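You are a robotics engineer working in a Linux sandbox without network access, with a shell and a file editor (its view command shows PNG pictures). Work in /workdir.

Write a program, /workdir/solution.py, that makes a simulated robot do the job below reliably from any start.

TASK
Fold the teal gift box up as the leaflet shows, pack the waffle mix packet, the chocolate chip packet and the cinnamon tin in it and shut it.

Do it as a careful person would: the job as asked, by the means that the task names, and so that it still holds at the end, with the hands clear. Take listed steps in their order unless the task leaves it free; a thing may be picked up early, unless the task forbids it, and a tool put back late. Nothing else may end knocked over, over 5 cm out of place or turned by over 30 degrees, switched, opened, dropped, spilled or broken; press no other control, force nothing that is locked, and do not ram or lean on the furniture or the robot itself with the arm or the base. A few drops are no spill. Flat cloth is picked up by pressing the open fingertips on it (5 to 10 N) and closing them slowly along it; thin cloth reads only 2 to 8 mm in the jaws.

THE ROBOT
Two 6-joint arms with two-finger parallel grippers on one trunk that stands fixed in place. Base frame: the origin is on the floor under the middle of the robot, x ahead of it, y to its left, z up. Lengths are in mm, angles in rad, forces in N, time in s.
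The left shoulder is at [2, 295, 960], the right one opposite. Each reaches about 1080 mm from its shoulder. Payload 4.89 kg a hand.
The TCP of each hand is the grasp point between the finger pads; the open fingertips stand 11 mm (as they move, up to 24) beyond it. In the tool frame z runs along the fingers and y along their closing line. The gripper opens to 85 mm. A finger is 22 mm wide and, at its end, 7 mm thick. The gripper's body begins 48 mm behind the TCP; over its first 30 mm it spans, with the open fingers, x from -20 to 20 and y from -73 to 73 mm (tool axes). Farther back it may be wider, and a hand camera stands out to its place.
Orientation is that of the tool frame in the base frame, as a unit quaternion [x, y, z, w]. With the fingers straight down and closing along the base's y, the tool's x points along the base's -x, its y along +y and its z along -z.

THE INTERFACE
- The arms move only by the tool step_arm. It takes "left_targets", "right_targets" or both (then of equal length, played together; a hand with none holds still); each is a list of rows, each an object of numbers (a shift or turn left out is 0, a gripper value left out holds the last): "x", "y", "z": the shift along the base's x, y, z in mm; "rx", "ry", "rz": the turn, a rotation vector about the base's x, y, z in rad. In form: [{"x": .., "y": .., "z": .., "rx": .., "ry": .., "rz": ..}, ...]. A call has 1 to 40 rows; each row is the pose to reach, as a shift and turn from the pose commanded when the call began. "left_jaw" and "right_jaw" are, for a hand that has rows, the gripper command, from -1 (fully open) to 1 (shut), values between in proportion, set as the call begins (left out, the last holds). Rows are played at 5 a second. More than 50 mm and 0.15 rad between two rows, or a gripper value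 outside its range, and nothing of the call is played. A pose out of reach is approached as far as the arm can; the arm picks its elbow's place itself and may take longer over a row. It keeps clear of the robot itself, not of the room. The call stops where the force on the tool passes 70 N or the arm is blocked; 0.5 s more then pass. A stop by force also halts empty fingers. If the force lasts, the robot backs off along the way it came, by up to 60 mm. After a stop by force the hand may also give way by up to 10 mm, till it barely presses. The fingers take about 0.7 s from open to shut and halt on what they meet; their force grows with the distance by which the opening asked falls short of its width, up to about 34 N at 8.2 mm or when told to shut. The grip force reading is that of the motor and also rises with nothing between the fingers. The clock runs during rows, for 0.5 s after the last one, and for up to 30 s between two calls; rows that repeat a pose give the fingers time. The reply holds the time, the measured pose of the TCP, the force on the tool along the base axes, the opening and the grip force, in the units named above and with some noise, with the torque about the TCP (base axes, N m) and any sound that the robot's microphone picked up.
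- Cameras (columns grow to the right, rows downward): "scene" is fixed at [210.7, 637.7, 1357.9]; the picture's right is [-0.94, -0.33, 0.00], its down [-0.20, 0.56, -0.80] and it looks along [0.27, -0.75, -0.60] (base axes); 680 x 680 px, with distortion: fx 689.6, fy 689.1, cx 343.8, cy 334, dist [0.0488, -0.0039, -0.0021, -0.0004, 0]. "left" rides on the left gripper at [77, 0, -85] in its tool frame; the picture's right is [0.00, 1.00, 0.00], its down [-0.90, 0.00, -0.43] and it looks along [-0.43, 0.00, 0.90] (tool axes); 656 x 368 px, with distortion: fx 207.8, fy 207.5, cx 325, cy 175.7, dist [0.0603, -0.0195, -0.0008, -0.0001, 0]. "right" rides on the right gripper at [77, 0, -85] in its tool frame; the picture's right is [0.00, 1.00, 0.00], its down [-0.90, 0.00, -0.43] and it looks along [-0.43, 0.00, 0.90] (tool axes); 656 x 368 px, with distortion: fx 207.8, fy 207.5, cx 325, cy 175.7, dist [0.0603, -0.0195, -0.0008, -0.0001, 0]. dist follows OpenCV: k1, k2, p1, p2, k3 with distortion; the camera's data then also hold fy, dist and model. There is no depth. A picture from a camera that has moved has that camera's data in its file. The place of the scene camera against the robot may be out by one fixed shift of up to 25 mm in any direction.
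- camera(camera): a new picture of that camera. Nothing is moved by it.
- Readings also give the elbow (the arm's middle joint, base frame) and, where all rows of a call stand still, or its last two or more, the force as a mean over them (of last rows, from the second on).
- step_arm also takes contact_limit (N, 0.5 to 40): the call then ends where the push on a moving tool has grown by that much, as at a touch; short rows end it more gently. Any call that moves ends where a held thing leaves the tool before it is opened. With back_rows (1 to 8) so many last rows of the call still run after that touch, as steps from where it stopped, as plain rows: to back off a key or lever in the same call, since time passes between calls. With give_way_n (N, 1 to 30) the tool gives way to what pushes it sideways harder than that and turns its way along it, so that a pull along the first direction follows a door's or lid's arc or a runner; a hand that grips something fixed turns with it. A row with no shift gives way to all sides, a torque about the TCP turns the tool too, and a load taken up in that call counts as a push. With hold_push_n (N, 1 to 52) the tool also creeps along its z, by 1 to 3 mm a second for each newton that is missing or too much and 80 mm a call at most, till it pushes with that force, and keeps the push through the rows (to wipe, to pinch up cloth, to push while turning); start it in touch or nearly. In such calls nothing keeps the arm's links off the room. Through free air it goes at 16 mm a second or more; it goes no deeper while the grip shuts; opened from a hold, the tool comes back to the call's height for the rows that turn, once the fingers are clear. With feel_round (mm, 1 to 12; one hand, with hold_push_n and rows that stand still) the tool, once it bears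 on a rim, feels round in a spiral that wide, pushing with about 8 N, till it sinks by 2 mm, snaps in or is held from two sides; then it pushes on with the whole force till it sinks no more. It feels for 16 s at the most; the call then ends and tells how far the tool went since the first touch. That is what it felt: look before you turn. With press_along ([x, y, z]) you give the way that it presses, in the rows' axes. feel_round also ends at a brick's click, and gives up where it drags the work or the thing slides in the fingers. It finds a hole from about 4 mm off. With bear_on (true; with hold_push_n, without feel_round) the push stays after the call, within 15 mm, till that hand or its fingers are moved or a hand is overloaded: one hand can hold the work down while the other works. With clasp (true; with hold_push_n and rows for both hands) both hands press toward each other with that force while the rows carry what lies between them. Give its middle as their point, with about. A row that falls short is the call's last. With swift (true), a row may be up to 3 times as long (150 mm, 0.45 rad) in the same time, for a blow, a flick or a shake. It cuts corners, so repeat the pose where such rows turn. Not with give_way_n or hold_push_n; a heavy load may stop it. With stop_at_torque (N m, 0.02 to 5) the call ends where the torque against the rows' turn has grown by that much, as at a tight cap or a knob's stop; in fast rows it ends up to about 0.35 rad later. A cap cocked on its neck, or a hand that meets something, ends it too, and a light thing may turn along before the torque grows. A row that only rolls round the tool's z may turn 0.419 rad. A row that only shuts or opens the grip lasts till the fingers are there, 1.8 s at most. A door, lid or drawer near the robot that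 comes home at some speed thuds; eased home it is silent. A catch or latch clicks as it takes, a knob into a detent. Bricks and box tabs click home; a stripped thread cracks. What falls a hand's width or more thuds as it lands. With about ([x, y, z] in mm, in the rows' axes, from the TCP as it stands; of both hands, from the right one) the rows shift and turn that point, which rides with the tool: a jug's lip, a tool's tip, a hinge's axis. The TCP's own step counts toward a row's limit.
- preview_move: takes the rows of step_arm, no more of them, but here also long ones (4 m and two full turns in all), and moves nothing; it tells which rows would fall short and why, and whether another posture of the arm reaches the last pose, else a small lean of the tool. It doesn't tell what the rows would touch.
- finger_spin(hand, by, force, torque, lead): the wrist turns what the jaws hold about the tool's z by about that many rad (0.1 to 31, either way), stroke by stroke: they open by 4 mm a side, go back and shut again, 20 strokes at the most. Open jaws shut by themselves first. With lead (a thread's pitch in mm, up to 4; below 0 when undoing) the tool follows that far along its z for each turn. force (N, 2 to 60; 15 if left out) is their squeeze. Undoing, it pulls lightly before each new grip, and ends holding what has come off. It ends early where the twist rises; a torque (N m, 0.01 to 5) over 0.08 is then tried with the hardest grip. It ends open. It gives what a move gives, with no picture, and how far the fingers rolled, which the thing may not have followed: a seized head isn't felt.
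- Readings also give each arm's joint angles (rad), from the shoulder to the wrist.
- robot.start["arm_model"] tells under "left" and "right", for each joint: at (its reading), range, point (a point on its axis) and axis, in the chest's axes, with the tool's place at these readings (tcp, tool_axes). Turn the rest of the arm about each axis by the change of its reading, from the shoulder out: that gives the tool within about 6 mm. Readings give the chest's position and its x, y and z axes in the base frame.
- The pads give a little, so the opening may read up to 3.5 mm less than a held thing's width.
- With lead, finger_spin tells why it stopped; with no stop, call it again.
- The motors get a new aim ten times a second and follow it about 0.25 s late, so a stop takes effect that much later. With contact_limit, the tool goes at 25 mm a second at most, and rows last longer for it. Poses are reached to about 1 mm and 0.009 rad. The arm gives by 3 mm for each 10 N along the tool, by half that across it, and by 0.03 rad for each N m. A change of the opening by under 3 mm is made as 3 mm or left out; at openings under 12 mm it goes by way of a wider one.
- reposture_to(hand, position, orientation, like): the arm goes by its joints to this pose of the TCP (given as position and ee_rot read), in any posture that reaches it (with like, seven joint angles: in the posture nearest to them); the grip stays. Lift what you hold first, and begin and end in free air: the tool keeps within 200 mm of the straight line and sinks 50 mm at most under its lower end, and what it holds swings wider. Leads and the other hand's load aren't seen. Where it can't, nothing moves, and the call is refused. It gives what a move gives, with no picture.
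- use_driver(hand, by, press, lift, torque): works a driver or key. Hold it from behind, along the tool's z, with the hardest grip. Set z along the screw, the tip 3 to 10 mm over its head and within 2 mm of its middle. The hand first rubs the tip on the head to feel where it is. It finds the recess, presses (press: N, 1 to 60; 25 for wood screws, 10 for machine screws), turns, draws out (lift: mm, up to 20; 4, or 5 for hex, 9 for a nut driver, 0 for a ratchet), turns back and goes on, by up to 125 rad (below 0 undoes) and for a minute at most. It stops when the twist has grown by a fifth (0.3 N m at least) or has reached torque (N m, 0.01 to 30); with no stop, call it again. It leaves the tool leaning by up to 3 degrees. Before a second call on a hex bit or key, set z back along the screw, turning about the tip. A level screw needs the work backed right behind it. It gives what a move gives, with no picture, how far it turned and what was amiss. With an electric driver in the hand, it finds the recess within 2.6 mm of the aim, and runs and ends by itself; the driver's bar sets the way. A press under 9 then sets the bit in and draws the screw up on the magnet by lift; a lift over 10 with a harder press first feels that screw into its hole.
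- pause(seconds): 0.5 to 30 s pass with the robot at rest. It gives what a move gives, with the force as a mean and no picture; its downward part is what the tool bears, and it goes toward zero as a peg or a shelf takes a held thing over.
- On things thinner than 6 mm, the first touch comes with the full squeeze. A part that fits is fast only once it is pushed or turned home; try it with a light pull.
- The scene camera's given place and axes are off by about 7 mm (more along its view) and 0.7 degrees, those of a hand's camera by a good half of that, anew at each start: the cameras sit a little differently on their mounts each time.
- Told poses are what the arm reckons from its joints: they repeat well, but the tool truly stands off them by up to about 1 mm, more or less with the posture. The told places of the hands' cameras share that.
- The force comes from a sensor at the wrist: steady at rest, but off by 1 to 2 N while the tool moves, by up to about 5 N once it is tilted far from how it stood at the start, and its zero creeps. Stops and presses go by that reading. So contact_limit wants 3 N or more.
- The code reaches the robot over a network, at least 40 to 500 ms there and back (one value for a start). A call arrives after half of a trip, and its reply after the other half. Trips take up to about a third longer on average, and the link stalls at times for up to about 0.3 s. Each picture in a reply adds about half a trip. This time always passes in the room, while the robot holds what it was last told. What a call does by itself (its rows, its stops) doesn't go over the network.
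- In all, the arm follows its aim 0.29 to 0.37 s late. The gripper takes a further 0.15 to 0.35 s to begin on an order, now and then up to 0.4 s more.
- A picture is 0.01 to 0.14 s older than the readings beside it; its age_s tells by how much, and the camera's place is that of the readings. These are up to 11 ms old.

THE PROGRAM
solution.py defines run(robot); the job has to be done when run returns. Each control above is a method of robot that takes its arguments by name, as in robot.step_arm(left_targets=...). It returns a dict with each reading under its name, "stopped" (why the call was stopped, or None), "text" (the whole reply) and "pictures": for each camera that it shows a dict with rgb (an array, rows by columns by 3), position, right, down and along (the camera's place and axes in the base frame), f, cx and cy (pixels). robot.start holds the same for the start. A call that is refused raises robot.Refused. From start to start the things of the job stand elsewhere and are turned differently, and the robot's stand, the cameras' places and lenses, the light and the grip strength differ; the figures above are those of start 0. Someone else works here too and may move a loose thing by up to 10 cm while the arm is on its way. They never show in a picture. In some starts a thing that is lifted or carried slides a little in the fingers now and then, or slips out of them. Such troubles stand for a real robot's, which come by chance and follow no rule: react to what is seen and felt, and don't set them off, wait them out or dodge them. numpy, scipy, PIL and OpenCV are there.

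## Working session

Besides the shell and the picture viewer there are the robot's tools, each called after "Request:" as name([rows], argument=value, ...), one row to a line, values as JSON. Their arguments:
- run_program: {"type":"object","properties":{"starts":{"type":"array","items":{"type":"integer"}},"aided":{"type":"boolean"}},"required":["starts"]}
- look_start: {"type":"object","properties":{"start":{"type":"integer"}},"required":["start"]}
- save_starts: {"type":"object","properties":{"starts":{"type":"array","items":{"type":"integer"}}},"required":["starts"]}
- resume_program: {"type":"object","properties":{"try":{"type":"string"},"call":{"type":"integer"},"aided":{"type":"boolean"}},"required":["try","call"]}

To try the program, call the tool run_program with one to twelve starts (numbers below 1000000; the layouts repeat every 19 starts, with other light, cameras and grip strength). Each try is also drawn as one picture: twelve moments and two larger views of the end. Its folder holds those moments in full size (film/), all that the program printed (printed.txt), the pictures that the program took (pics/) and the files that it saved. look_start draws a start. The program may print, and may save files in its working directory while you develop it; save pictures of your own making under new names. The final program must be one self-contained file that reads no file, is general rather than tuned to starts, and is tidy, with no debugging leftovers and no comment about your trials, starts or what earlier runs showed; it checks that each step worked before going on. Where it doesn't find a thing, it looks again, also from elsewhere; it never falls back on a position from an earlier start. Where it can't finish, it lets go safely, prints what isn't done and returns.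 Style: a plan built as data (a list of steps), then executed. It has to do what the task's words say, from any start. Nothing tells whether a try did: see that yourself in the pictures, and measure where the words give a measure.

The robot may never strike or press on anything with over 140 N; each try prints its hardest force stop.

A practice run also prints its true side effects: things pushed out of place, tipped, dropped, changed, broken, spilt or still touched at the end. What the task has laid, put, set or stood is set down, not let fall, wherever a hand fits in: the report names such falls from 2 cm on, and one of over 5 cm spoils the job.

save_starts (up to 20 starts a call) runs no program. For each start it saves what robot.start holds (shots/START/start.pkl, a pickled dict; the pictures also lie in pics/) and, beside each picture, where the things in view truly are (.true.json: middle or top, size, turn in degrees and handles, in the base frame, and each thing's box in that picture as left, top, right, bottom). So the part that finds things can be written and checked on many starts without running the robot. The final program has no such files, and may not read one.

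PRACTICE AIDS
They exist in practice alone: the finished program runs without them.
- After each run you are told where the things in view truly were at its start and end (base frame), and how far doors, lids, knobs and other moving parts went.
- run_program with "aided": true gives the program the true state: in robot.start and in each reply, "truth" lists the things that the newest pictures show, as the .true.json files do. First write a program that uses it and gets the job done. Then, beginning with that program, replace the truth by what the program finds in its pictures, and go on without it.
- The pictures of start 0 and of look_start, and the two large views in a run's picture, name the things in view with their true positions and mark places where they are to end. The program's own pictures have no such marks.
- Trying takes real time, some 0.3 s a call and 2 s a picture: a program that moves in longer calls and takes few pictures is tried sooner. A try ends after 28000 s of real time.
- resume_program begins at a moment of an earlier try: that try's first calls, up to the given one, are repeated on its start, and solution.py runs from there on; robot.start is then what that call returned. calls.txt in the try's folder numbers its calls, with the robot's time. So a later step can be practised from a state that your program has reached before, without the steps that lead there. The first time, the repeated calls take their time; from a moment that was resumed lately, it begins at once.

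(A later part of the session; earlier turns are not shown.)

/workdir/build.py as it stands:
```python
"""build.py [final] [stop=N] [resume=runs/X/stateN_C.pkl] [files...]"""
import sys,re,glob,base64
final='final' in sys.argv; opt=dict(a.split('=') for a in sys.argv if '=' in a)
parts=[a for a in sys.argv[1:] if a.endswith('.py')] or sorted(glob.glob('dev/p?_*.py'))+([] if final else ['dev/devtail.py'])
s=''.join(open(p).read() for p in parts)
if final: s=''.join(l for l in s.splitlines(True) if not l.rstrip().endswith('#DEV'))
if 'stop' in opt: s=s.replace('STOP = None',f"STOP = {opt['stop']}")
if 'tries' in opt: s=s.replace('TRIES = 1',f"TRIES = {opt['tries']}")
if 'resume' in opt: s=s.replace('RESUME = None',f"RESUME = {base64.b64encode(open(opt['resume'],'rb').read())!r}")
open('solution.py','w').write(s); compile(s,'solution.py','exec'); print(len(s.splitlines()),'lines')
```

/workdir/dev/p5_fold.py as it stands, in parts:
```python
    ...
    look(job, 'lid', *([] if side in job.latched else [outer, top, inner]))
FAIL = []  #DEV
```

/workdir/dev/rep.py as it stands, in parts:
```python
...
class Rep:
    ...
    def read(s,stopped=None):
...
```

```bash
cd /workdir; cat dev/p6_pack.py dev/p7_plan.py dev/devtail.py; cat tmp/inbox.py; cat lg.sh
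```

```text
# ---------------------------------------------------------------- packing

# The v at which each item is set down in the box, and that to which it is then pushed: the
# gripper is too wide to set things down at the sides.
BERTHS = {WAFFLE: (25, 51), CHOCOLATE: (-28, -55), TIN: (-4, -4)}


def in_box(job, places):
    """Places of the base frame in the box's u and v."""
    return (places - job.place()) @ turn(Z, job.box['heading'])[:2, :2]


def is_packed(job, item):
    return bool(np.all(np.abs(in_box(job, job.sightings[item].place)) < (HALF_U, HALF_V)))


def holding_at(hand, item, u, v, lift, roll=0):
    """The pose for a held item at a place of the hand's own frame, its underside lifted so far."""
    return hand.at((u, v, 7 + lift), turn(Z, roll) @ attitude(GRASP_TILT), tips(item.width))


def push_aside(hand, item, v, goal):
    """Pushes an item across the floor of the box with both fingers, which keeps it square."""
    way = np.sign(goal - v)
    start, end = v - way * (item.width / 2 + 17), goal - way * (item.width / 2 + 11)

    def fingers(v, z):
        return hand.at((2, v, z), attitude(-4, 0, -90), tips(26))

    hand.move(*(fingers(start, z) for z in (90, 50, 26)), gap=26)
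    require(not hand.move(fingers(start, 8), step=4, contact_limit=4),
            f'a finger met the {item.name}')
    hand.move(fingers(end, 8), step=5)
    hand.move(hand.by(0, -3 * way, 0), hand.by(0, -3 * way, 90))


def look_into_box(hand, item, v):
    """Looks for an item on the floor of the box, near some v of the hand's own frame."""
    job = hand.job
    place = placed([(0, v * hand.sign)], job.place(), job.box['heading'])[0]
    hand.move(hand.by(-10, 0, 150))
    for u, height in ((-5, 345), (-25, 300), (10, 380)):
        pose = hand.at((u, max(v, 30), height), UPRIGHT, CAMERA)
        hand.move(pose, pose, gap=OPEN)
        seen = look_for(job, item, hand.view(), place, 45, 0.6 * SURE)
        if seen:
            return seen
    return search_item(job, item)


def pack(job, item):
    """Carries an item low round the box, over a side wall and down to its berth."""
    withdraw_both(job)
    if not job.sightings[item].score:
        job.sightings[item] = find_again(job, item)
    if is_packed(job, item):
        return
    hand = pick(job, item)
    carry(hand, hand.by(0, 0, CARRY))
    u, v, _ = hand.where(tips(item.width))
    wide = max(v, 210)
    carry(hand, hand.by(0, wide - v, 0), holding_at(hand, item, u, wide, CARRY, -45),
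          holding_at(hand, item, 0, 210, CARRY, -45), holding_at(hand, item, 0, 190, CARRY))
    look(job)
    v, goal = hand.sign * vec(*BERTHS[item])
    carry(hand, holding_at(hand, item, 0, 145, CARRY), holding_at(hand, item, 0, 140, 68),
          holding_at(hand, item, 0, v, 68))
    require(not carry(hand, holding_at(hand, item, 0, v, 24), step=5, contact_limit=4),
            f'the {item.name} met the rim of the box')
    carry(hand, holding_at(hand, item, 0, v, 8), step=3, contact_limit=4)
    set_down(hand, 5)
    hand.move(hand.by(0, 0, 20), hand.by(0, 0, 90))
    if goal != v:
        push_aside(hand, item, v, goal)
    job.sightings[item] = look_into_box(hand, item, goal)
    job.note('packed', item.name, in_box(job, job.sightings[item].place), job.sightings[item].score)  #DEV


# ---------------------------------------------------------------- the lid

def lid_crease(job):
    return on_lid(job.box['back wall'], 0, 0)


def hold_lid(hand):
    """Grips the upright tuck flap and lid from above, and bears down on them."""
    job = hand.job
    if hand.holding == 'lid':
        return
    look_unheld(job, 'lid', 'tuck flap')
    top = on_lid(job.box['back wall'], job.box['lid'], 130)[0]
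    u, _, z = lid_crease(job)
    hand.move(hand.at((top, 45, 255), UPRIGHT), hand.at((top, 45, 162), UPRIGHT), gap=OPEN)
    hand.grip(13)
    hand.move(hand.at((u, 45, z + 97), UPRIGHT))
    hand.feel(hand.at((u, 45, z + 82), UPRIGHT))
    pinch(hand, 'lid')
    hand.stay(4, hold_push_n=15, bear_on=True)
    job.box['lid'] = 91 - job.box['back wall']


def sweep_wing(hand, angles, clearance):
    """The poses in which a shut finger lies against a wing at some angles."""
    poses = []
    for angle in angles:
        along, behind = turn(Z, angle) @ Y, turn(Z, angle) @ X
        axes = turn(Z, np.interp(angle, (0, 170), (-25, 35))) @ attitude(0, 50)
        reach = np.abs(behind @ axes) @ (11, 7, 0) + CARD / 2 + clearance
        point = lid_crease(hand.job) + vec(0, WING_V, 70) + 33 * along + reach * behind
        poses.append(hand.at(point, axes))
    return poses


def fold_wing(job, side):
    """Overfolds a wing of the lid so far that it comes to rest about square."""
    hand, name = job.hands[side], f'{SIDES[side]} lid wing'
    hold_lid(hand.other)
    outward, first, farthest = hand.frame()[:, 1], min(job.box[name] - 8, 60), 169
    start, = sweep_wing(hand, [first], 12)
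    end, = sweep_wing(hand, [78], 6)
    hand.move(shifted(start, 60 * outward + 60 * Z), shifted(start, 45 * outward), start, gap=SHUT)
    hand.move(*sweep_wing(hand, [*np.linspace(first, farthest, 18), *[farthest] * 15], 0))
    hand.move(*sweep_wing(hand, np.linspace(farthest, 78, 9), 0), shifted(end, 35 * outward),
              shifted(end, 70 * outward + 20 * Z))
    job.box[name] = 90
    look(job, name)


def hold_rim(hand):
    """Holds the box down with two fingertips on the top of a side wall."""
    if hand.holding != 'rim':
        withdraw(hand)
        axes = attitude(0, 20, -90)
        hand.move(*(hand.at((-12, v, z), axes, tips(56)) for v, z in ((130, 120), (96, 70))), gap=56)
        hand.feel(hand.at((-12, 96, 50), axes, tips(56)))
        hand.bear_down(18)
        hand.holding = 'rim'


def fold_tuck(job, side):
    """Twists the tuck flap over, while leaning the lid back against the twist."""
    hand = job.hands[side]
    hold_lid(hand)
    hold_rim(hand.other)
    wall = job.box['back wall']

    def fingers(lid, tuck, along=8):
        return hand.at(on_lid(wall, lid, LID) + along * rise(wall + lid + tuck) + 45 * Y,
                       attitude(90 - wall - lid - tuck, 0, -90))

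    upright = 90 - wall
    hand.grip(13)
    hand.move(fingers(upright, 0))
    pinch(hand, 'lid')
    hand.move(*(fingers(*angles) for angles in np.linspace((upright, 0), (-28, 112), 16)))
    hand.move(*(fingers(*angles) for angles in np.linspace((-28, 112), (-12, 58), 8)))
    hand.grip(35)
    hand.move(fingers(-12, 58, 75))
    hand.holding = None
    job.box.update({'lid': -3, 'tuck flap': 54})
    look(job, 'lid', 'tuck flap')


def shut_lid(job, side):
    """Brings the lid down with one finger, while the other steers the tuck flap inside."""
    hand, wall, span = job.hands[side], job.box['back wall'], 60
    hold_rim(hand.other)

    def finger(lid, along, pitch, toward):
        axes = attitude(pitch, 0, -90)
        offset, normal = pad(axes, toward, span), rise(wall + lid - 90)
        thickness = max(0, -7 * np.sign(offset[1]) * axes[:, 1] @ normal)
        return hand.at(on_lid(wall, lid, along, 1 + thickness) + 30 * Y, axes, offset)

    def astride(lid, tuck, on_tuck):
        on_top = np.sqrt(span ** 2 - (on_tuck * sin(tuck)) ** 2) - on_tuck * cos(tuck)
        rear = on_lid(wall, lid, LID - on_top, 1)
        front = (on_lid(wall, lid, LID) + on_tuck * rise(wall + lid + tuck)
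                 + rise(wall + lid + tuck - 90))
        pitch = np.degrees(np.arctan2(front[2] - rear[2], rear[0] - front[0]))
        return hand.at((rear + front) / 2 + 30 * Y, attitude(pitch, 0, -90), tips(span))

    if job.box['lid'] < 70:
        first = min(job.box['lid'] - 22, 20)
        start = finger(first, 88, 35, -X)
        hand.move(hand.at((20, 30, 270), UPRIGHT), shifted(start, 110 * Z), start, gap=span)
        swing = [finger(lid, 88, 35, -X) for lid in np.linspace(first, 54, 14)]
        require(not hand.move(*swing, contact_limit=5), 'a wing caught on the rim')
        hand.move(finger(54, 88, 37, X), step=15)
        hand.move(astride(54, 50, 45))
        stages = [(54, 50, 45), (54, 109, 32), (70, 109, 32), (76, 105, 24), (83, 98, 12)]
        for start, end in zip(stages, stages[1:]):
            hand.move(*(astride(*stage) for stage in np.linspace(start, end, 9)[1:]))
            job.peek(str(end), hand)  #DEV
    else:
        hand.move(finger(30, 90, 0, X), finger(65, 90, 0, X), gap=span)
    hand.move(finger(85, 90, 0, X), step=8)
    job.peek('slid', hand)  #DEV
    hand.move(finger(98, 90, 0, X), step=1.5, contact_limit=10)
    job.note('pressed', hand.where(pad(UPRIGHT, X, span)), hand.force())  #DEV
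    height = hand.where(pad(UPRIGHT, X, span))[2]
    hand.move(hand.by(0, 0, 90))
    job.box.update({'lid': 180 - wall, 'tuck flap': 90})
    require(height < WALL + 4, 'something keeps the lid from going down')
    look(job, 'lid')


def is_shut(job):
    return job.box['back wall'] + job.box['lid'] > 178


def step_back(job):
    """Takes both hands off the box, and presses the lid home again if it has risen."""
    look_unheld(job, 'lid')
    if not is_shut(job):
        shut_lid(job, LEFT)
        look_unheld(job, 'lid')


# ---------------------------------------------------------------- the plan

Step = namedtuple('Step', 'name action arguments done')


def folded(crease, least):
    return lambda job: job.box[crease] > least


def wall_stands(side):
    return lambda job: side in job.latched and job.box[f'{SIDES[side]} outer wall'] > 82


PLAN = [
    Step('find the box and the items', survey, (), lambda job: len(job.sightings) == len(ITEMS)),
    Step('clear the work space', clear_space, (), lambda job: not in_the_way(job)),
    Step('lay the flat box ready', slide_blank, (), blank_ready),
    Step('raise the front wall', raise_front_wall, (), folded('front wall', 68)),
    Step('raise the back wall', raise_back_wall, (), folded('back wall', 64)),
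    Step('bring the box between the hands', centre_box, (), is_centred),
    *(Step(f'fold the {SIDES[side]} {end} ear in', fold_ear, (side, end),
           folded(f'{SIDES[side]} {end} ear', 70))
      for side in (LEFT, RIGHT) for end in ('back', 'front')),
    *(Step(f'fold and lock the {SIDES[side]} wall', fold_side_wall, (side,), wall_stands(side))
      for side in (RIGHT, LEFT)),
    *(Step(f'pack the {item.name}', pack, (item,), lambda job, item=item: is_packed(job, item))
      for item in (WAFFLE, CHOCOLATE, TIN)),
    *(Step(f'fold the {SIDES[side]} wing', fold_wing, (side,),
           folded(f'{SIDES[side]} lid wing', 72)) for side in (LEFT, RIGHT)),
    Step('fold the tuck flap', fold_tuck, (LEFT,), folded('tuck flap', 40)),
    Step('shut the lid', shut_lid, (LEFT,), is_shut),
    Step('take the hands away', step_back, (), is_shut),
]


def let_go(job):
    """Puts down what is held, and takes both hands off the box, the holding one last."""
    for hand in sorted(job.hands.values(), key=lambda hand: hand.holding is not None):
        if hand.holding in ITEMS:
            set_down(hand, 8)
        elif hand.holding in PINCHED or not hand.holding and 3 < hand.gap() < 45:
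            hand.grip(48)
        hand.holding = None
        if hand.where()[2] < job.free_height():
            hand.move(drawn_back(hand.aim, 50))
            hand.lift_to(job.free_height())


def get_ready(job, after_trouble):
    """Takes stock after a failed attempt, and fetches back a box that has strayed."""
    if after_trouble:
        let_go(job)
        if job.box['front wall'] > 14:
            look(job, *loose_creases(job))
    if job.box['back wall'] > 64 and job.box['lid'] < 30 and not is_centred(job, 4):
        centre_box(job)


def run(robot):
    job = Job(robot)
    for number, step in enumerate(PLAN):
        if job.skips(number): continue  #DEV
        for attempt in range(4):
            try:
                if attempt and job.gives_up(attempt): return  #DEV
                get_ready(job, attempt > 0)
                job.begins(number, step)  #DEV
                if not (attempt and step.done(job)):
                    step.action(job, *step.arguments)
                require(step.done(job), 'the check afterwards failed')
                break
            except (Trouble, robot.Refused) as trouble:
                print(f'{step.name}: {trouble}')
                job.note('TROUBLE', trouble, job.where_from())  #DEV
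        else:
            with suppress(Trouble, robot.Refused):
                let_go(job)
            print('Not done: ' + '; '.join(step.name for step in PLAN[number:]))
            return
    job.begins(len(PLAN), None)  #DEV


# ================= development only
import time as _time, base64 as _b64
RESUME = None; STOP = None; TRIES = 1
class _Robot:
    def __init__(s, r): s.r, s.n, s.start, s.Refused, s.truth, s.fresh, s.clock = r, 0, r.start, r.Refused, {}, set(), 0; s.take(r.start)
    def take(s, o):
        t = o.get('truth'); s.clock = o.get('clock', s.clock)
        if t:
            t = {x['name'].replace('teal gift box ', ''): x for x in (t.get('things', t) if isinstance(t, dict) else t)}
            s.truth.update(t); s.fresh |= set(t)
    def __getattr__(s, k):
        def f(**kw):
            if k == 'step_arm': s.fresh = set()
            o = getattr(s.r, k)(**kw); s.n += 1; s.take(o); return o
        return f
_log = None
def _note(job, *a):
    global _log
    _log = _log or open('log.txt', 'w')
    print(f'[{job.robot.n}]', *[round(x, 1) if isinstance(x, float) else x for x in a], file=_log, flush=True)
def _told(job, hand, reply, rows, options):
    ex = [l for l in reply['text'].split('\n') if not l.startswith(('clock', 'left_', 'right_', 'chest', 'left joints', 'right joints', 'stops so far')) and 'changed by as much' not in l]
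    f = np.linalg.norm(hand.reading('ft_force'))
    if ex or (f > 12 and 'hold_push_n' not in options and len(rows) > 1): job.note('  #', hand.name, ' | '.join(ex)[:170], hand.where(), 'F', hand.force())
def _saw(job, item, seen):
    t = job.robot.truth.get(item.name)
    job.note('saw', item.name[:4], seen.place, round(seen.heading), 'score %.2f' % seen.score, *(['err', seen.place - t['centre'][:2], round(wrap(seen.heading - t['yaw'], 180)), 'tilt', t['tilt']] if t else []))
def _short(n): return ''.join(w[0] for w in n.split()) if n != 'lid' else 'lid'
def _fitted(job, tag, fit, views=None):
    b, T = fit.box, job.robot.truth; t = T.get('teal gift box'); s = ''
    if t and 'teal gift box' in job.robot.fresh: s = 'err ' + str(vec(b['x'] - t['centre'][0], b['y'] - t['centre'][1], wrap(b['heading'] - t['yaw'] - 90))) + (f" tilt {t['tilt']}" if t['tilt'] else '')
    ang = []
    for n in CREASES:
        tr = T[n]['now'] if n in job.robot.fresh else None
        if abs(b[n]) > 2.5 or (tr is not None and abs(tr) > 2.5):
            ang.append(f"{_short(n)}={b[n]:.0f}" + ('?' if tr is None else '' if abs(tr - b[n]) < 2.5 else f'({tr:.0f})'))
    if views: pickle.dump(dict(views=[vars(v) | dict(rgb=v.rgb.astype(np.uint8)) for v in views], prior=job.box, box=b, truth={k: T[k] for k in job.robot.fresh}), open(f'look{job.robot.n}.pkl', 'wb'))
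    job.note('LOOK', tag, vec(b['x'], b['y'], b['heading']), s, f'n={fit.matched} {fit.share:.2f}', *ang)
def _surveyed(job, views):
    t = job.table; job.fitted('survey', Fit(job.box, {}, 0, 0))
    job.note('z', job.box['z'], 'table', t.near, t.right, t.left, *t.stations(), *[h.mount for h in job.hands.values()])
    pickle.dump(dict(views=[vars(v) | dict(rgb=v.rgb.astype(np.uint8)) for v in views], box=job.box, truth=job.robot.truth), open('survey.pkl', 'wb'))
def _state(job):
    return dict(box=job.box, table=job.table and {k: (np.packbits(v), v.shape) if isinstance(v, np.ndarray) else v for k, v in vars(job.table).items() if k != 'grid'},
                sightings={i.name: tuple(s) for i, s in job.sightings.items()}, latched=job.latched,
                hands={k: (h.mount, tuple(h.aim), h.holding) for k, h in job.hands.items()}, reply={k: v for k, v in job.reply.items() if k not in ('pictures', 'truth')},
                extra={k: v for k, v in vars(job).items() if k not in ('robot', 'reply', 'hands', 'box', 'table', 'sightings', 'packed', 'latched')})
_was = {}
def _begins(job, number, step):
    job.robot.camera(camera='scene')
    for k, t in job.robot.truth.items():
        if 'leaflet' in k or 'platter' in k or k == 'teal gift box':
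            now = vec(*t['centre'][:2], t['yaw'])
            if k in _was and k != 'teal gift box' and np.abs(now - _was[k]).max() > 1: job.note('!!!!! MOVED', k, now - _was[k])
            _was[k] = now
    if number == 1: job.note('watching', list(_was))
    job.note('=====', number, step and step.name, 't', round(job.robot.clock), 'real', round(_time.time() - _T0))
    pickle.dump((number, job.robot.n, _state(job)), open(f'state{number}_{job.robot.n}.pkl', 'wb'))
    if STOP is not None and number >= STOP: raise _Stop
def _skips(job, number):
    if not RESUME: return False
    n, job.robot.n0, st = pickle.loads(_b64.b64decode(RESUME))
    if number == 0:
        job.robot.n = job.robot.n0; I = {i.name: i for i in ITEMS}
        job.box, job.latched, job.reply = st['box'], st['latched'], st['reply']; vars(job).update(st['extra'])
        job.table = Table.__new__(Table); job.table.grid = Grid(*REACHED, 4)
        for k, v in st['table'].items(): setattr(job.table, k, np.unpackbits(v[0])[:np.prod(v[1])].reshape(v[1]) > 0 if isinstance(v, tuple) else v)
        job.sightings = {I[k]: Sighting(*v) for k, v in st['sightings'].items()}
        for k, (m, a, h) in st['hands'].items(): job.hands[k].mount, job.hands[k].aim, job.hands[k].holding = m, Pose(*a), h
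    return number < n
def _peek(job, tag, hand):
    job.robot.camera(camera='scene'); job.robot.camera(camera=hand.name); T = job.robot.truth; t = T['teal gift box']
    job.note('peek', tag, vec(t['centre'][0] - job.box['x'], t['centre'][1] - job.box['y'], wrap(t['yaw'] + 90 - job.box['heading'])), *[f"{_short(n)}={T[n]['now']:.0f}" for n in CREASES if n in job.robot.fresh and abs(T[n]['now'] - job.box[n]) > 4], hand.force())
Job.peek = _peek
Job.gives_up = lambda job, attempt: attempt >= TRIES
Job.where_from = lambda job: ' > '.join(f'{f.name}:{f.lineno}' for f in traceback.extract_tb(__import__('sys').exc_info()[2])[1:])
class _Stop(BaseException): pass
Job.note, Job.told, Job.saw, Job.fitted, Job.surveyed, Job.begins, Job.skips = _note, _told, _saw, _fitted, _surveyed, _begins, _skips
_run = run
def run(robot):
    global _T0; _T0 = _time.time()
    try: _run(_Robot(robot))
    except _Stop: pass
import sys,re; exec(open('dev/tv.py').read())
ims=[]
for d in sys.argv[1:]:
    log=open(d+'/log.txt').read(); st=pickle.load(open(sorted(glob.glob(d+'/state15_*.pkl'))[0],'rb'))[2]
    for it,goal in((WAFFLE,51),(CHOCOLATE,-55),(TIN,-4)):
        m=re.findall(r'\[(\d+)\] saw %s (.*)\n\[\d+\] packed'%it.name[:4],log)[-1]; n=int(m[0])
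        fs=sorted(f for f in glob.glob(d+'/pics/*.json') if 'scene' not in f and 'true' not in f)
        b=st['box']; place=placed([(0,goal)],vec(b['x'],b['y']),b['heading'])[0]
        f=[f for f in fs if int(f.split('/')[-1].split('_')[0])<=n+OFF][-1] if (OFF:=0)==0 else 0
        p=json.load(open(f)); p['rgb']=cv2.imread(f[:-5]+'.png')[...,::-1]; side=1 if 'left' in f else -1
        v=View(p,st['hands'][side][0],ownballs(p)); g=Grid(place-105,place+105,2)
        s=find_item(it,v,b['z']+1,g,np.linalg.norm(g.xy-place,axis=-1)<45)
        print(d[-7:],it.name[:4],f.split('/')[-1],((s.place-vec(b['x'],b['y']))@turn(Z,b['heading'])[:2,:2]),round(s.heading),round(s.score,2),'|',m[1][-45:])
        if it is CHOCOLATE: ims.append(cv2.resize(v.colours(Grid(place-70,place+70,.5).points(b['z']+18))[::-1,::-1,::-1].astype(np.uint8),(280,280)))
cv2.imwrite('tmp/m.png',np.hstack(ims))
# lg.sh run start [from-step] ; B=1 keeps body angles
F='s/xxxx//'; [ -z "$B" ] && F='s/ (l|r)(fe|be|ow|wt|iw)=[-0-9]+\??( |$)/ /g; s/ (l|r)(fe|be|ow|wt|iw)=[-0-9]+\??( |$)/ /g; s/ (l|r)(fe|be)=[-0-9]+\([0-9]+\)//g'
awk -v s="===== ${3:-0} " 'index($0,s){f=1} f' runs/$1_start$2/log.txt | grep -v "carried" | sed -E "s/; the commanded pose is now the measured one//; s/ n=[0-9]+//; s/stopped in row ([0-9]+) \([a-z]+ hand\)/stop r\1/; $F; s/  +/ /g" | cut -c1-${W:-200}
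```

```bash
cd /workdir; ls runs | tail -30; ls runs/053_start66 | head -40; tail -5 runs/053_start66/calls.txt; grep -c . runs/053_start66/calls.txt; ls runs/053_start66/pics | tail -8; grep -n "camera" runs/053_start66/calls.txt | tail -8; tail -3 runs/053_start66/log.txt; cat dev/tv.py
```

```text
047_start39
047_start41
047_start42
047_start43
047_start44
048_start44
049_start44
050_start44
051_start44
052_start42
053_start60
053_start63
053_start64
053_start65
053_start66
053_start67
053_start68
053_start69
054_start68
055_start63
056_start60
056_start67
056_start68
056_start70
056_start71
056_start72
056_start74
056_start82
057_start82
058_start82
calls.txt
film
film.png
log.txt
look114.pkl
look120.pkl
look151.pkl
look157.pkl
look164.pkl
look168.pkl
look176.pkl
look184.pkl
look190.pkl
look200.pkl
look208.pkl
look256.pkl
look259.pkl
look281.pkl
look298.pkl
look326.pkl
look354.pkl
look367.pkl
look379.pkl
look386.pkl
look398.pkl
look413.pkl
look438.pkl
look444.pkl
look66.pkl
look89.pkl
pics
printed.txt
solution.py
state0_1.pkl
state10_209.pkl
state11_257.pkl
state12_282.pkl
state13_312.pkl
state14_340.pkl
state15_364.pkl
441 952.0 s step_arm
442 954.0 s step_arm
443 954.4 s camera
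444 955.0 s camera
445 956.4 s camera
445
479_scene.json
479_scene.png
483_left.json
483_left.png
484_right.json
484_right.png
485_scene.json
485_scene.png
430:430 935.1 s camera
433:433 938.9 s camera
434:434 939.4 s camera
438:438 947.8 s camera
439:439 948.8 s camera
443:443 954.4 s camera
444:444 955.0 s camera
445:445 956.4 s camera
[440]   # right stopped in row 3 (right hand): the held thing left the tool; the commanded pose is now the measured one [-19.6  92.1 129. ] F [-1.1  0.2  1. ]
[444] LOOK left right [486.1 -58.3   5.9] err [-0.9 -0.3  0.9] n=305 0.97 fw=90 bw=91 lid=91 tf=90 lfe=85? lbe=85? low=88 lwt=89 liw=90 llw=90 rfe=88? rbe=87? row=88 rwt=87 riw=90(93) rlw=90
[445] ===== 20 None t 954 real 2031
"""offline helpers"""
import pickle,sys,json,glob,time
exec(''.join(open(f'dev/{n}.py').read() for n in('p0_geom','p1_vision','p2_scene') if glob.glob(f'dev/{n}.py')))
STS=(19,20,22,25,28,29,31,32,33,35,36,37)
CAM=np.array([[0,1,0],[-.9,0,-.43],[-.43,0,.9]]); CAM=unit(CAM)
def ownballs(p,gap=85):
    Aa=np.array([p[k] for k in('right','down','along')]); R=Aa.T@CAM; t=np.array(p['position'])-R@vec(77,0,-85)
    b=gripper_balls(gap); return np.column_stack([b[:,:3]@R.T+t,b[:,3]])
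def load38(st):
    d=pickle.load(open(f'runs/038_start{st}/data.pkl','rb')); M={'L':np.zeros(6),'R':np.zeros(6)}
    V={n:View(p,M['L' if n[0]=='L' or n=='waf' else 'R'],ownballs(p)) for n,p in d['pics'].items() if n!='S'}
    return V,M,d['truth']
def truebox(T):
    b=T['teal gift box']; P=np.array([T[n]['pivot'] for n in('tuck flap','front wall') if n in T])
    return flat_box(b['centre'][0],b['centre'][1],740.,b['yaw']+90)
def overlay(view,box,s=2,reach=3):
    im=cv2.resize(view.rgb[...,::-1],None,fx=s,fy=s,interpolation=cv2.INTER_CUBIC).clip(0,255).astype(np.uint8)
    g=view.place()[0]+300*view.ray_grid(8)
    for q in view.pixels(g[~view.shows(g)]): cv2.circle(im,tuple(int(c) for c in (q+.5)*s),1,(255,0,255),-1)
    R,t=panel_frames(box); P=np.einsum('nij,nj->ni',R[EDGE_OWNER],EDGE_PLACE)+t[EDGE_OWNER]
    for q in view.pixels(P): cv2.circle(im,tuple(int(c) for c in (q+.5)*s),0,(255,255,255),-1)
    ch,pl,w,planes,_=find_edges(view,box,reach); eye,ax=view.place()
    P=np.einsum('nij,nj->ni',R[EDGE_OWNER[ch]],pl)+t[EDGE_OWNER[ch]]; m=np.einsum('ni,ni->n',(P-eye)@ax.T,planes)
    for q,k,e in zip(view.pixels(P),w,m): cv2.circle(im,tuple(int(c) for c in (q+.5)*s),1,(0,0,255) if abs(e)>1.2 else (0,255,0) if k==1 else (0,255,255),-1)
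    return im
def drawtable(t,b,seen,moved,need):
    g=t.grid; im=np.zeros(t.top.shape+(3,),np.uint8); im[t.top]=(60,60,60); im[t.clear]=(120,170,200); im[need&t.clear]=(90,120,140); im[t.large]=(230,230,230)
    im=np.ascontiguousarray(cv2.resize(im,None,fx=1.4,fy=1.4,interpolation=0))
    def pl(o,c): cv2.polylines(im,[np.round((np.asarray(o)-g.low)[:,::-1]/g.step*1.4).astype(np.int32)],True,c)
    for o in blank_outlines(vec(b['x'],b['y']),b['heading']): pl(o,(120,120,0))
    s=t.stations()
    for o in blank_outlines(s[0],0): pl(o,(0,110,0))
    pl(placed(rectangle(-56,56,-91,91),s[2],0),(255,0,0))
    for it,q in seen.items(): pl(footprint(it,*q[:2]),(0,0,255))
    for it,q in moved.items(): pl(footprint(it,*q[:2]),(255,0,255))
    return np.ascontiguousarray(im[::-1,::-1])
def loadlook(f):
    d=pickle.load(open(f,'rb')); V=[]
    for s in d['views']:
        v=View.__new__(View); vars(v).update(s); v.rgb=v.rgb.astype(np.float32); V.append(v)
    T=d['truth']; tb=dict(d['box'])
    for n in CREASES:
        if n in T: tb[n]=T[n]['now']
    return V,d['prior'],d['box'],tb,T
def crop(im,view,box,s=2,w=640,h=420):
    c=view.pixels(box_frame(box)[0][None]+vec(30,0,50))[0]*s; x=int(np.clip(c[0]-w/2,0,im.shape[1]-w)); y=int(np.clip(c[1]-h/2,0,im.shape[0]-h)); return im[y:y+h,x:x+w]
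```

```bash
cd /workdir; python3 - <<'E'
s=open('tmp/inbox.py').read()
s=s.replace("""        f=[f for f in fs if int(f.split('/')[-1].split('_')[0])<=n+OFF][-1] if (OFF:=0)==0 else 0
""","""        cams=[int(l.split()[0]) for l in open(d+'/calls.txt') if l.split()[-1]=='camera']
        allf=sorted((f for f in glob.glob(d+'/pics/*.json') if 'true' not in f),key=lambda f:int(f.split('/')[-1].split('_')[0]))
        f=allf[len(allf)-len(cams)+cams.index(n)]
""")
open('tmp/inbox.py','w').write(s)
E
python3 tmp/inbox.py runs/053_start64 runs/053_start66 runs/053_start69 runs/056_start60 runs/056_start67 runs/056_start68 runs/056_start70 runs/056_start71 runs/056_start72 runs/056_start74
```

```text
start64 waff 319_left.json [ 0.4 54. ] -2 0.48 |  -3.8] -2 score 0.48 err [-2.1  2.2] 0 tilt 0
start64 choc 348_right.json [  1. -55.] 0 0.46 | -113.1] 0 score 0.44 err [-0.9 -1.1] 1 tilt 0
start64 cinn 373_right.json [-1.  -4.5] 0 1.15 | -62.4] 0 score 1.15 err [-0.7 -0.4] 60 tilt 0
start66 waff 348_left.json [ 2.1 52.4] 2 0.42 |   -5.4] 2 score 0.43 err [-1.5  0.6] 2 tilt 0
start66 choc 377_right.json [  6.5 -55.3] 4 0.38 | 44.1] 4 score 0.33 err [  0.5 -31.1] 0 tilt 0
start66 cinn 402_right.json [ 1.1 -3.1] 0 1.07 | 2 -61.2] 0 score 1.07 err [0.2 0.8] -1 tilt 0
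start69 waff 333_left.json [ 0.  54.5] -4 0.48 | 2  44.4] -4 score 0.48 err [0.2 1.4] 0 tilt 0
start69 choc 362_right.json [  0. -53.] 0 0.46 |  -63. ] 0 score 0.46 err [-1.4 -0. ] 0 tilt 0
start69 cinn 387_right.json [ 0.  -1.5] 0 0.69 |  -11.3] 0 score 0.69 err [-0.5  2.7] 0 tilt 0
start60 waff 371_left.json [-3.  51.4] -2 0.51 |  51.9] -2 score 0.51 err [-0.8 -1.1] 0 tilt 0
start60 choc 400_left.json [ -1.1 -51.5] -2 0.58 |  -51.9] 0 score 0.58 err [-0.6  1.1] 2 tilt 0
start60 cinn 425_right.json [ 1.9 -2.4] 0 1.07 | 1  -2.1] 0 score 1.07 err [0.1 1.9] 82 tilt 0
start67 waff 397_left.json [ 0.3 54. ] -4 0.47 | 1  53.5] -1 score 0.47 err [0.1 0.5] 3 tilt 0
start67 choc 426_right.json [  3.  -54.8] -4 0.42 | 4.7] -2 score 0.38 err [ -3.8 -30.7] 2 tilt 0
start67 cinn 451_left.json [ 1.4 -2.9] 0 0.82 |   -1.8] 0 score 0.82 err [-0.3  1.2] 5 tilt 0
start68 waff 323_left.json [-2. 55.] 1 0.47 |   40.2] 1 score 0.47 err [ 0.3 -0.8] 2 tilt 0
start68 choc 352_right.json [  4.  -54.5] 4 0.43 | 4] 94 score 0.28 err [-50.  -10.4] -88 tilt 0
start68 cinn 377_right.json [ 0.5 -2.5] 0 1.1 | -16.9] 0 score 1.10 err [-0.3  1.1] 11 tilt 0
start70 waff 336_left.json [-4.6 55.4] 2 0.55 |   56.3] 2 score 0.55 err [-0.7  1.3] 0 tilt 0
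start70 choc 365_right.json [  2. -56.] 0 0.54 |  -54.6] 1 score 0.54 err [ 0.3 -0.6] 0 tilt 0
start70 cinn 390_right.json [ 1. -2.] 0 1.02 |   -0.8] 0 score 1.02 err [0.1 2.2] -33 tilt 0
start71 waff 363_left.json [ 2.  53.5] -2 0.53 | 51.9] -2 score 0.52 err [-0.3 -0.1] -1 tilt 0
start71 choc 392_right.json [  1.5 -54. ] 0 0.46 |  -55.8] 0 score 0.44 err [-0.2  0.2] 0 tilt 0
start71 cinn 417_right.json [ 0.5 -3. ] 0 1.17 | -4.9] 0 score 1.17 err [-0.9  0.1] -25 tilt 0
start72 waff 332_left.json [ 3.5 57. ] 172 0.47 | 48.9] 172 score 0.47 err [-0.7  1.9] 0 tilt 0
start72 choc 382_right.json [  1. -54.] 1 0.41 |  -62.3] 2 score 0.41 err [-0.6 -0.3] 2 tilt 0
start72 cinn 407_right.json [ 0.5 -2.5] 0 0.87 | -10.7] 0 score 0.87 err [-0.4  1.3] 39 tilt 0
start74 waff 370_left.json [ 5.9 55.1] 172 0.48 | 56.8] 172 score 0.47 err [-0.7 -0.2] 0 tilt 0
start74 choc 399_left.json [ -0.  -53.5] 0 0.26 |  -51.8] 0 score 0.27 err [-2.9 -1.8] 0 tilt 0
start74 cinn 424_right.json [-0.5 -2.5] 0 1.2 | -0.9] 0 score 1.20 err [-0.9  0.1] -67 tilt 0
```

```bash
cd /workdir
ls runs/056_start70/state*; sed -i 's/^FAIL = \[\]  #DEV/FAIL = [1]  #DEV/' dev/p5_fold.py; python3 build.py tries=4 stop=12 resume=$(ls runs/056_start70/state10_*.pkl); sed -i 's/^FAIL = \[1\]  #DEV/FAIL = []  #DEV/' dev/p5_fold.py
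```

```text
runs/056_start70/state0_1.pkl
runs/056_start70/state10_202.pkl
runs/056_start70/state11_246.pkl
runs/056_start70/state12_271.pkl
runs/056_start70/state13_302.pkl
runs/056_start70/state14_330.pkl
runs/056_start70/state15_354.pkl
runs/056_start70/state16_370.pkl
runs/056_start70/state17_388.pkl
runs/056_start70/state18_402.pkl
runs/056_start70/state19_427.pkl
runs/056_start70/state1_29.pkl
runs/056_start70/state20_433.pkl
runs/056_start70/state2_63.pkl
runs/056_start70/state3_77.pkl
runs/056_start70/state4_107.pkl
runs/056_start70/state5_158.pkl
runs/056_start70/state6_162.pkl
runs/056_start70/state7_170.pkl
runs/056_start70/state8_178.pkl
runs/056_start70/state9_194.pkl
2114 lines
```

Request:
resume_program(try="056_start70", call=202, aided=true)

```text
start 70: the program ran to its end; ended at 712 s after 156 calls; force stops 0; side effects: gift right side is still touched; gift right inner is still touched; picture: runs/059_start70/film.png
truly, at the start (base frame, mm): teal gift box middle [347.0, 6.0, 741.0], turned -72.0 degrees; waffle mix packet middle [534.0, 228.0, 749.0], turned -123.0 degrees; teal gift box inside top [351.0, 8.0, 742.0], turned -72.0 degrees; chocolate chip packet middle [525.0, -136.0, 748.0], turned 41.0 degrees; cinnamon tin middle [696.0, -230.0, 748.0], turned 64.0 degrees; gift box leaflet middle [764.0, 47.0, 873.0], turned -84.0 degrees; tomato slice middle [530.0, 391.0, 752.0], turned -87.0 degrees; teal gift box tuck flap middle [585.0, 82.0, 741.0], turned to -0.0 degrees (shut 90.0, open 0.0); teal gift box left lid wing middle [478.0, 157.0, 741.0], turned to 0.0 degrees (shut 90.0, open 0.0); sausage patty middle [447.0, 391.0, 753.0], turned -87.0 degrees; tomato slice middle [530.0, 474.0, 752.0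], turned -98.0 degrees; teal gift box lid middle [508.0, 57.0, 741.0], turned to -0.0 degrees (shut 90.0, open 0.0); teal gift box right inner wall middle [402.0, -167.0, 741.0], turned to 0.0 degrees (shut 90.0, open 0.0); teal gift box left back ear middle [392.0, 139.0, 741.0], turned to 0.0 degrees (shut 90.0, open 0.0); sausage patty middle [447.0, 474.0, 753.0], turned -98.0 degrees; teal gift box right wall top middle [392.0, -138.0, 741.0], turned to 0.0 degrees (shut 90.0, open 0.0)
truly, at the end (base frame, mm): teal gift box middle [482.0, 4.0, 741.0], turned -90.0 degrees; waffle mix packet middle [591.0, 224.0, 749.0], turned 0.0 degrees; teal gift box inside top [486.0, 4.0, 742.0], turned -90.0 degrees; chocolate chip packet middle [587.0, -212.0, 748.0], turned 0.0 degrees; cinnamon tin middle [696.0, -230.0, 748.0], turned 64.0 degrees; teal gift box right inner wall middle [482.0, -82.0, 771.0], turned to 93.7 degrees (shut 90.0, open 0.0); teal gift box right outer wall middle [482.0, -86.0, 770.0], turned to 89.7 degrees (shut 90.0, open 0.0); teal gift box right wall top middle [482.0, -84.0, 799.0], turned to 86.8 degrees (shut 90.0, open 0.0); teal gift box right front ear middle [451.0, -84.0, 768.0], turned to 89.5 degrees (shut 90.0, open 0.0); teal gift box right back ear middle [513.0, -84.0, 769.0], turned to 89.5 degrees (shut 90.0, open 0.0); teal gift box front wall middle [427.0, 5.0, 770.0], turned to 91.3 degrees (shut 90.0, open 0.0); teal gift box right lid wing middle [543.0, -100.0, 855.0], turned to -0.1 degrees (shut 90.0, open 0.0); teal gift box back wall middle [538.0, 4.0, 770.0], turned to 89.2 degrees (shut 90.0, open 0.0); teal gift box lid middle [543.0, 4.0, 854.0], turned to -3.4 degrees (shut 90.0, open 0.0); teal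 gift box tuck flap middle [549.0, 4.0, 934.0], turned to -0.2 degrees (shut 90.0, open 0.0); teal gift box left lid wing middle [543.0, 109.0, 855.0], turned to -0.7 degrees (shut 90.0, open 0.0)
truly, parts that move: teal gift box tuck flap turns from 90 (shut) to 0 (open) degrees: -0 at the start, -5.2 to 3.7 on the way, -0.2 at the end; teal gift box left lid wing turns from 90 (shut) to 0 (open) degrees: 0 at the start, -0.7 to 1.1 on the way, -0.7 at the end; teal gift box lid turns from 90 (shut) to 0 (open) degrees: -0 at the start, -27.8 to 49.2 on the way, -3.4 at the end; teal gift box right inner wall turns from 90 (shut) to 0 (open) degrees: 0 at the start, 0 to 120 on the way, 93.7 at the end; teal gift box left back ear turns from 90 (shut) to 0 (open) degrees: 0 at the start, -20.3 to 161.6 on the way, 84.2 at the end; teal gift box right wall top turns from 90 (shut) to 0 (open) degrees: 0 at the start, 0 to 88.1 on the way, 86.8 at the end; teal gift box right back ear turns from 90 (shut) to 0 (open) degrees: 0 at the start, -6.8 to 163.9 on the way, 89.5 at the end; teal gift box right lid wing turns from 90 (shut) to 0 (open) degrees: 0 at the start, -0.1 to 0 on the way, -0.1 at the end
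fold and lock the right wall: the ears did not go down
fold and lock the right wall: the check afterwards failed
```

```bash
cd /workdir; B=1 W=260 sh lg.sh 059 70 10
```

```text
[203] ===== 10 fold and lock the right wall t 401 real 1
[221] ears pressed [-0.9 89.1 53.4]
[228] # left [-1. 88.3 54.4] F [-4.3 -0.6 13.7]
[229] ears pressed [-0.8 88.2 54.6]
[236] # left [-0.2 88.4 55.4] F [-4.5 -0.1 13.7]
[237] ears pressed [-0.3 88.5 55.6]
[238] TROUBLE the ears did not go down fold_side_wall:1717 > curl_inner_wall:1676 > stand_side_flap:1663 > press_ears:1620
[246] LOOK left right [460.3 -1.6 0.2] err [-22.7 -0.6 1.2] 0.46 fw=122? bw=73? tf=3(-0) lfe=87(83) lbe=-2(84) low=4? lwt=95? liw=95? llw=-10(1) rfe=86 rbe=-7(85) row=37 rlw=-5(0)
[250] LOOK left right [483.5 -0.4 -0.7] err [0.5 0.6 0.3] 0.90 fw=76? bw=82? lfe=84 lbe=85 lwt=103? liw=3? rfe=86 rbe=85 row=39
[251] ===== 10 fold and lock the right wall t 490 real 176
[255] LOOK left right [483.6 -0.1 -0.7] err [0.6 0.9 0.3] 0.90 fw=76? bw=82? lfe=84 lbe=84 lwt=103? liw=3? rfe=86 rbe=85 row=39
[258] pinched front wall 2.0 19.6 [-0.4 -0.1 1.5]
[276] ears pressed [ 0.8 88.5 46.8]
[293] LOOK right [484.4 -0.3 -0.3] err [-0.6 -0.3 -0.3] 0.85 fw=76 bw=85 lid=-5? lfe=84 lbe=84 lwt=103(-0) liw=3(0) rfe=86? rbe=85? row=51? rwt=31? riw=71?
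[293] TROUBLE the check afterwards failed require:22
[294] # left stop r2: the held thing left the tool [ 1.7 195.6 32.1] F [-0.6 -1.3 -0.2]
[299] LOOK left right [484.6 2.7 -0.4] err [ 0.6 0.7 -0.4] 0.94 fw=76? bw=84? lid=-5 lfe=85 lbe=85 low=-10? lwt=104? liw=4? rfe=86 rbe=85 row=50 rwt=40 riw=70
[300] ===== 10 fold and lock the right wall t 598 real 342
[308] ears pressed [ 0.9 88.5 47.6]
[328] # right heard: click, click [28.1 87.8 14.5] F [ 0.8 -0.8 23.8]
[328] home 2 [28.1 87.8 14.5] [ 0.8 -0.8 23.8]
[335] LOOK left right [482.9 3.9 -0.6] err [-0.1 0.9 -0.6] 0.89 fw=87? bw=89? lid=-5 lfe=85 lbe=85 low=-10(0) lwt=103(-0) liw=3? rfe=86(90) rbe=85(90) row=89 rwt=88 riw=92
[336] ===== 11 fold and lock the left wall t 671 real 439
[338] LOOK left right [482.9 4. -0.6] err [-0.1 1. -0.6] 0.89 fw=87? bw=90? lid=-5 lfe=86 lbe=85 low=-10(0) lwt=103(-0) liw=3? rfe=85(90) rbe=85(90) row=89 rwt=88 riw=92
[340] pinched side wall 6.5 25.9 [0.2 0. 0.3]
[352] home 2 [29.3 89. 19.6] [-0.3 -2.3 -0.7]
[357] LOOK left [483.2 5.5 -0.3] err [ 1.2 1.5 -0.3] 0.83 fw=90 bw=90 lid=-5 lfe=86 lbe=85 low=90? lwt=88? liw=92? rfe=85(90) rbe=85(90) row=88 rwt=88 riw=92
[358] ===== 12 pack the waffle mix packet t 711 real 509
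```

View /workdir/runs/059_start70/film.png

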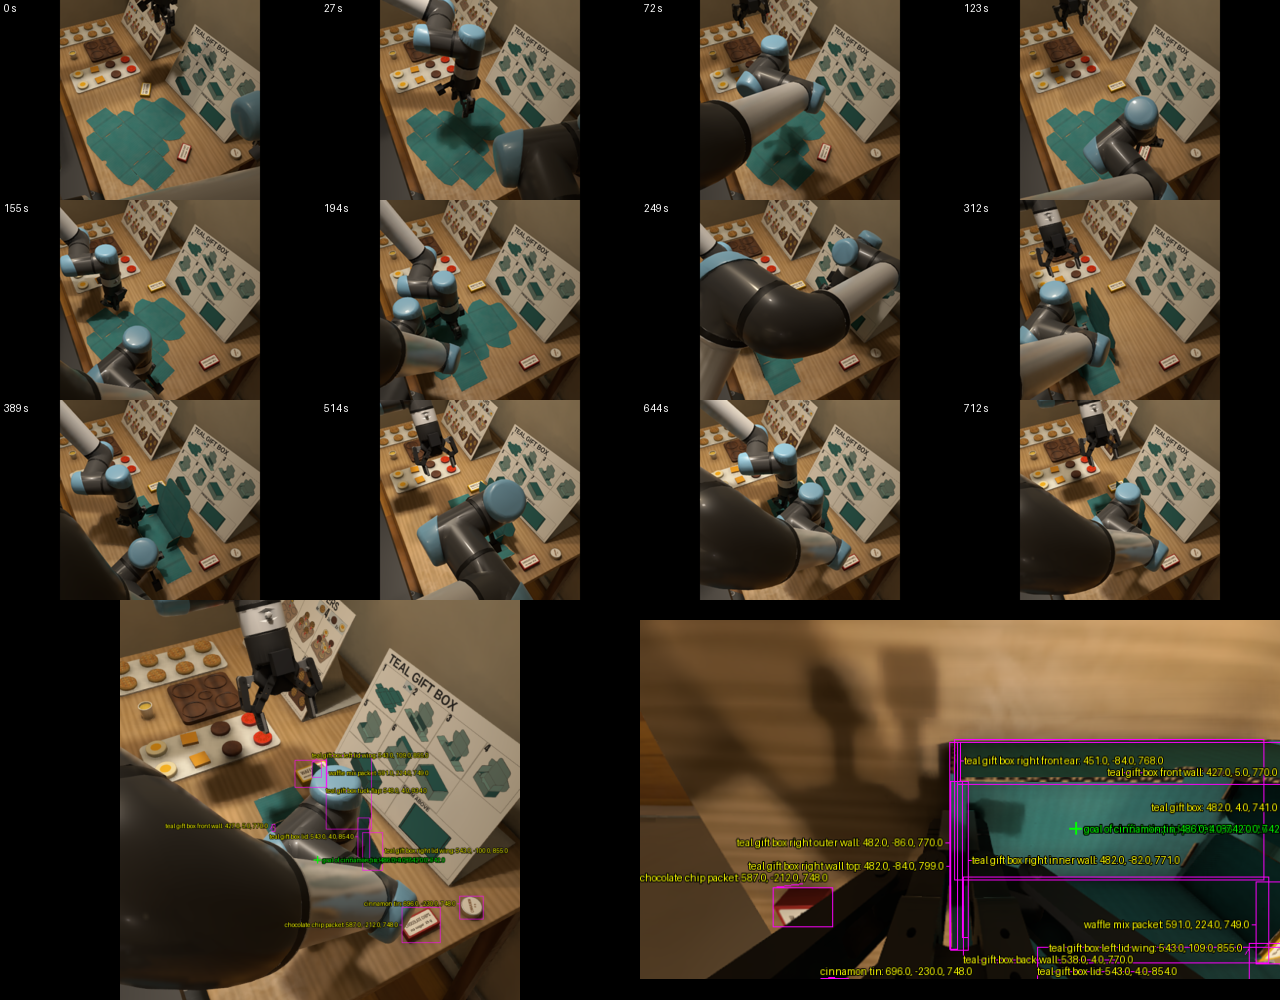

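```bash
cd /workdir; B=1 W=260 sh lg.sh 056 70 9 | head -20; grep -h "ears pressed" runs/05[3-8]*/log.txt | tr '\n' ' '; diff <(sed -n '/^def press_ears/,/^def press_wall_home/p' runs/056_start70/solution.py) <(sed -n '/^def press_ears/,/^def press_wall_home/p' solution.py); sed -n '/^def fold_side_wall/,/^def in_box/p' runs/056_start70/solution.py; cat tmp/ov.py
```

```text
[194] ===== 9 fold the right front ear in t 384 real 811
[201] LOOK right [461.7 -0.2 -0.2] err [-0.3 -0.2 -0.2] 0.96 fw=84 bw=76 lfe=86 lbe=85 rfe=87 rbe=87
[202] ===== 10 fold and lock the right wall t 400 real 863
[220] ears pressed [ 0.4 89.5 46.1]
[237] # right heard: click, click [26.9 87.9 14.4] F [ 2.8 -0.6 19.8]
[237] home 2 [26.9 87.9 14.4] [ 2.8 -0.6 19.8]
[245] LOOK left right [462.4 1.3 0.1] err [0.4 1.3 0.1] 0.97 fw=87? bw=89? lid=-4 lfe=86 lbe=85 rfe=87(90) rbe=87(90) row=88 rwt=89 riw=90
[246] ===== 11 fold and lock the left wall t 475 real 1052
[248] LOOK left right [462.4 1.2 0.1] err [0.4 1.2 0.1] 0.98 fw=87? bw=89? lid=-5 lfe=86 lbe=85 rfe=87(90) rbe=86(90) row=88 rwt=88 riw=90
[250] pinched side wall 6.5 25.6 [-0. -0.2 -0.1]
[262] # left stop r7: the held thing left the tool [25.1 86.9 27. ] F [-3.2 -3.1 -1.3]
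[265] # left heard: click, click [27.2 88.6 25.5] F [-3. -2.7 -1.8]
[265] home 2 [27.2 88.6 25.5] [-3. -2.7 -1.8]
[270] LOOK left [468.6 2.3 -2. ] err [ 0.6 0.3 -0. ] 0.98 fw=89 bw=89 lid=-4 lfe=86(90) lbe=85? low=89? lwt=90 liw=90 rfe=87(90) rbe=86? row=87 rwt=89(86) riw=90(95)
[271] ===== 12 pack the waffle mix packet t 522 real 1174
[280] saw waff [591. 224.] 0 score 0.88 err [1. 1.] 0 tilt 0
[284] gripped waffle mix packet left -1 43.5 8.0
[288] LOOK right [468.1 3.3 -1.8] err [0.1 1.3 0.2] 0.85 fw=89 bw=90 lid=-5? lfe=86(90) lbe=85(90) low=88 lwt=90 liw=90 rfe=87? rbe=86? row=88? rwt=89? riw=90?
[292] down [ 1.2 24.9 9.5] [-0.4 -0.9 0.7] True
[301] saw waff [469.3 56.3] 2 score 0.55 err [-0.7 1.3] 0 tilt 0
[216] ears pressed [-0.7 88.2 53.8] [202] ears pressed [ 0.3 89.  44.3] [226] ears pressed [ 0.9 88.8 43.8] [216] ears pressed [ 0.1 88.5 43.5] [227] ears pressed [ 0.4 88.8 43.1] [252] ears pressed [ 0.4 88.9 45.2] [279] ears pressed [ 0.1 89.  45.4] [207] ears pressed [ 0.8 88.7 44.9] [220] ears pressed [ 0.4 89.5 46.1] [246] ears pressed [ 0.8 88.7 44.2] [211] ears pressed [ 0.8 89.1 46.3] [254] ears pressed [ 0.2 88.7 46. ] [294] ears pressed [ 1.1 88.3 44.7] [359] ears pressed [-0.7 88.6 55.1] [367] ears pressed [ 0.6 88.6 53.8] [376] ears pressed [ 0.3 88.7 52.2] [428] ears pressed [-0.6 88.9 54.9] [436] ears pressed [-0.2 87.8 55.9] [444] ears pressed [ 0.2 88.2 52.2] 50,53c50,68
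< def roll_inner_wall(hand):
<     """One finger backs the outer wall while the other curls the inner wall over and down."""
<     for v, z, lean, gap in ((95.8, 64, 45, 22), (93.8, 48, 45, 48), (92.8, 36, 32, 50),
<                             (92.8, 25, 18, 42), (92.8, 17, 8, 26), (93.8, 15, 0, 13)):
---
> def stand_side_flap(hand):
>     """Stands a side flap upright, with the front and back wall held square beside it."""
>     holder, first = hand.other, not hand.job.latched
>     if first:
>         hold_front_wall(holder)
>     else:
>         hold_side_wall(holder)
>     scoop_side_flap(hand)
>     if first:
>         swing_side_flap(hand, np.linspace(83, 25, 7))
>         hand.move(hand.at((0, 191, 25), attitude(0, 45)))
>         release(holder)
>         press_ears(holder)
>         swing_side_flap(hand, np.linspace(20, 83, 12))
> 
> 
> def astride_wall(hand, stages, step=8):
>     """Moves the outer fingertip to each v and z in turn, with the hand's lean and opening."""
>     for v, z, lean, gap in stages:
55c70,87
<         hand.move(*[hand.at((0, v, z), axes, pad(axes, Y, gap))] * 2, step=8, gap=gap)
---
>         hand.move(*[hand.at((0, v, z), axes, pad(axes, Y, gap))] * 2, step=step, gap=gap)
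> 
> 
> def curl_inner_wall(hand):
>     """One finger backs the outer wall while the other bends the inner wall over."""
>     stand_side_flap(hand)
>     astride_wall(hand, [(95.8, 64, 45, 22), (93.8, 48, 45, 48)])
> 
> 
> def catch_inner_wall(hand):
>     """Takes a side wall that is curled over, but has not locked, between the fingers again."""
>     job = hand.job
>     if job.latched:
>         hold_side_wall(hand.other)
>     elif job.box[f'{hand.name} outer wall'] < 80:
>         press_ears(hand.other)
>     astride_wall(hand, [(190, 110, 45, 75), (160, 25, 45, 75)], 40)
>     astride_wall(hand, [(120, 30, 45, 75), (93.8, 42, 45, 75), (93.8, 44, 45, 48)])
58c90
< def press_wall_home(hand, clicks):
---
> def press_wall_home(hand):
def fold_side_wall(job, side):
    hand, name = job.hands[side], SIDES[side]
    holder, first = hand.other, -side not in job.latched
    if first:
        hold_front_wall(holder)
    else:
        hold_side_wall(holder)
    scoop_side_flap(hand)
    if first:
        swing_side_flap(hand, np.linspace(83, 25, 7))
        hand.move(hand.at((0, 191, 25), attitude(0, 45)))
        release(holder)
        press_ears(holder)
        swing_side_flap(hand, np.linspace(20, 83, 12))
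    clicks = job.clicks
    roll_inner_wall(hand)
    press_wall_home(hand, clicks)
    panels = [f'{name} {part}' for part in ('outer wall', 'wall top', 'inner wall')]
    job.box.update(dict.fromkeys(panels, 90), **{'front wall': 88, 'back wall': 88})
    look(job, *panels)
    if job.clicks >= clicks + 2:
        job.latched.add(side)


# ---------------------------------------------------------------- packing

# The v at which each item is set down in the box, and that to which it is then pushed: the
# gripper is too wide to set things down at the sides.
BERTHS = {WAFFLE: (25, 51), CHOCOLATE: (-28, -55), TIN: (-4, -4)}


def in_box(job, places):
import sys; exec(open('dev/tv.py').read())
ims=[]
for f in sys.argv[1:]:
    V,prior,box,tb,T=loadlook(f)
    for v in V:
        im=np.ascontiguousarray(crop(overlay(v,box),v,box)); cv2.putText(im,f.split('/')[-1],(5,15),0,.5,(0,255,255)); ims.append(im)
if len(ims)%2: ims.append(ims[0]*0)
cv2.imwrite('tmp/m.png',np.vstack([np.hstack(ims[i:i+2]) for i in range(0,len(ims),2)]))
```

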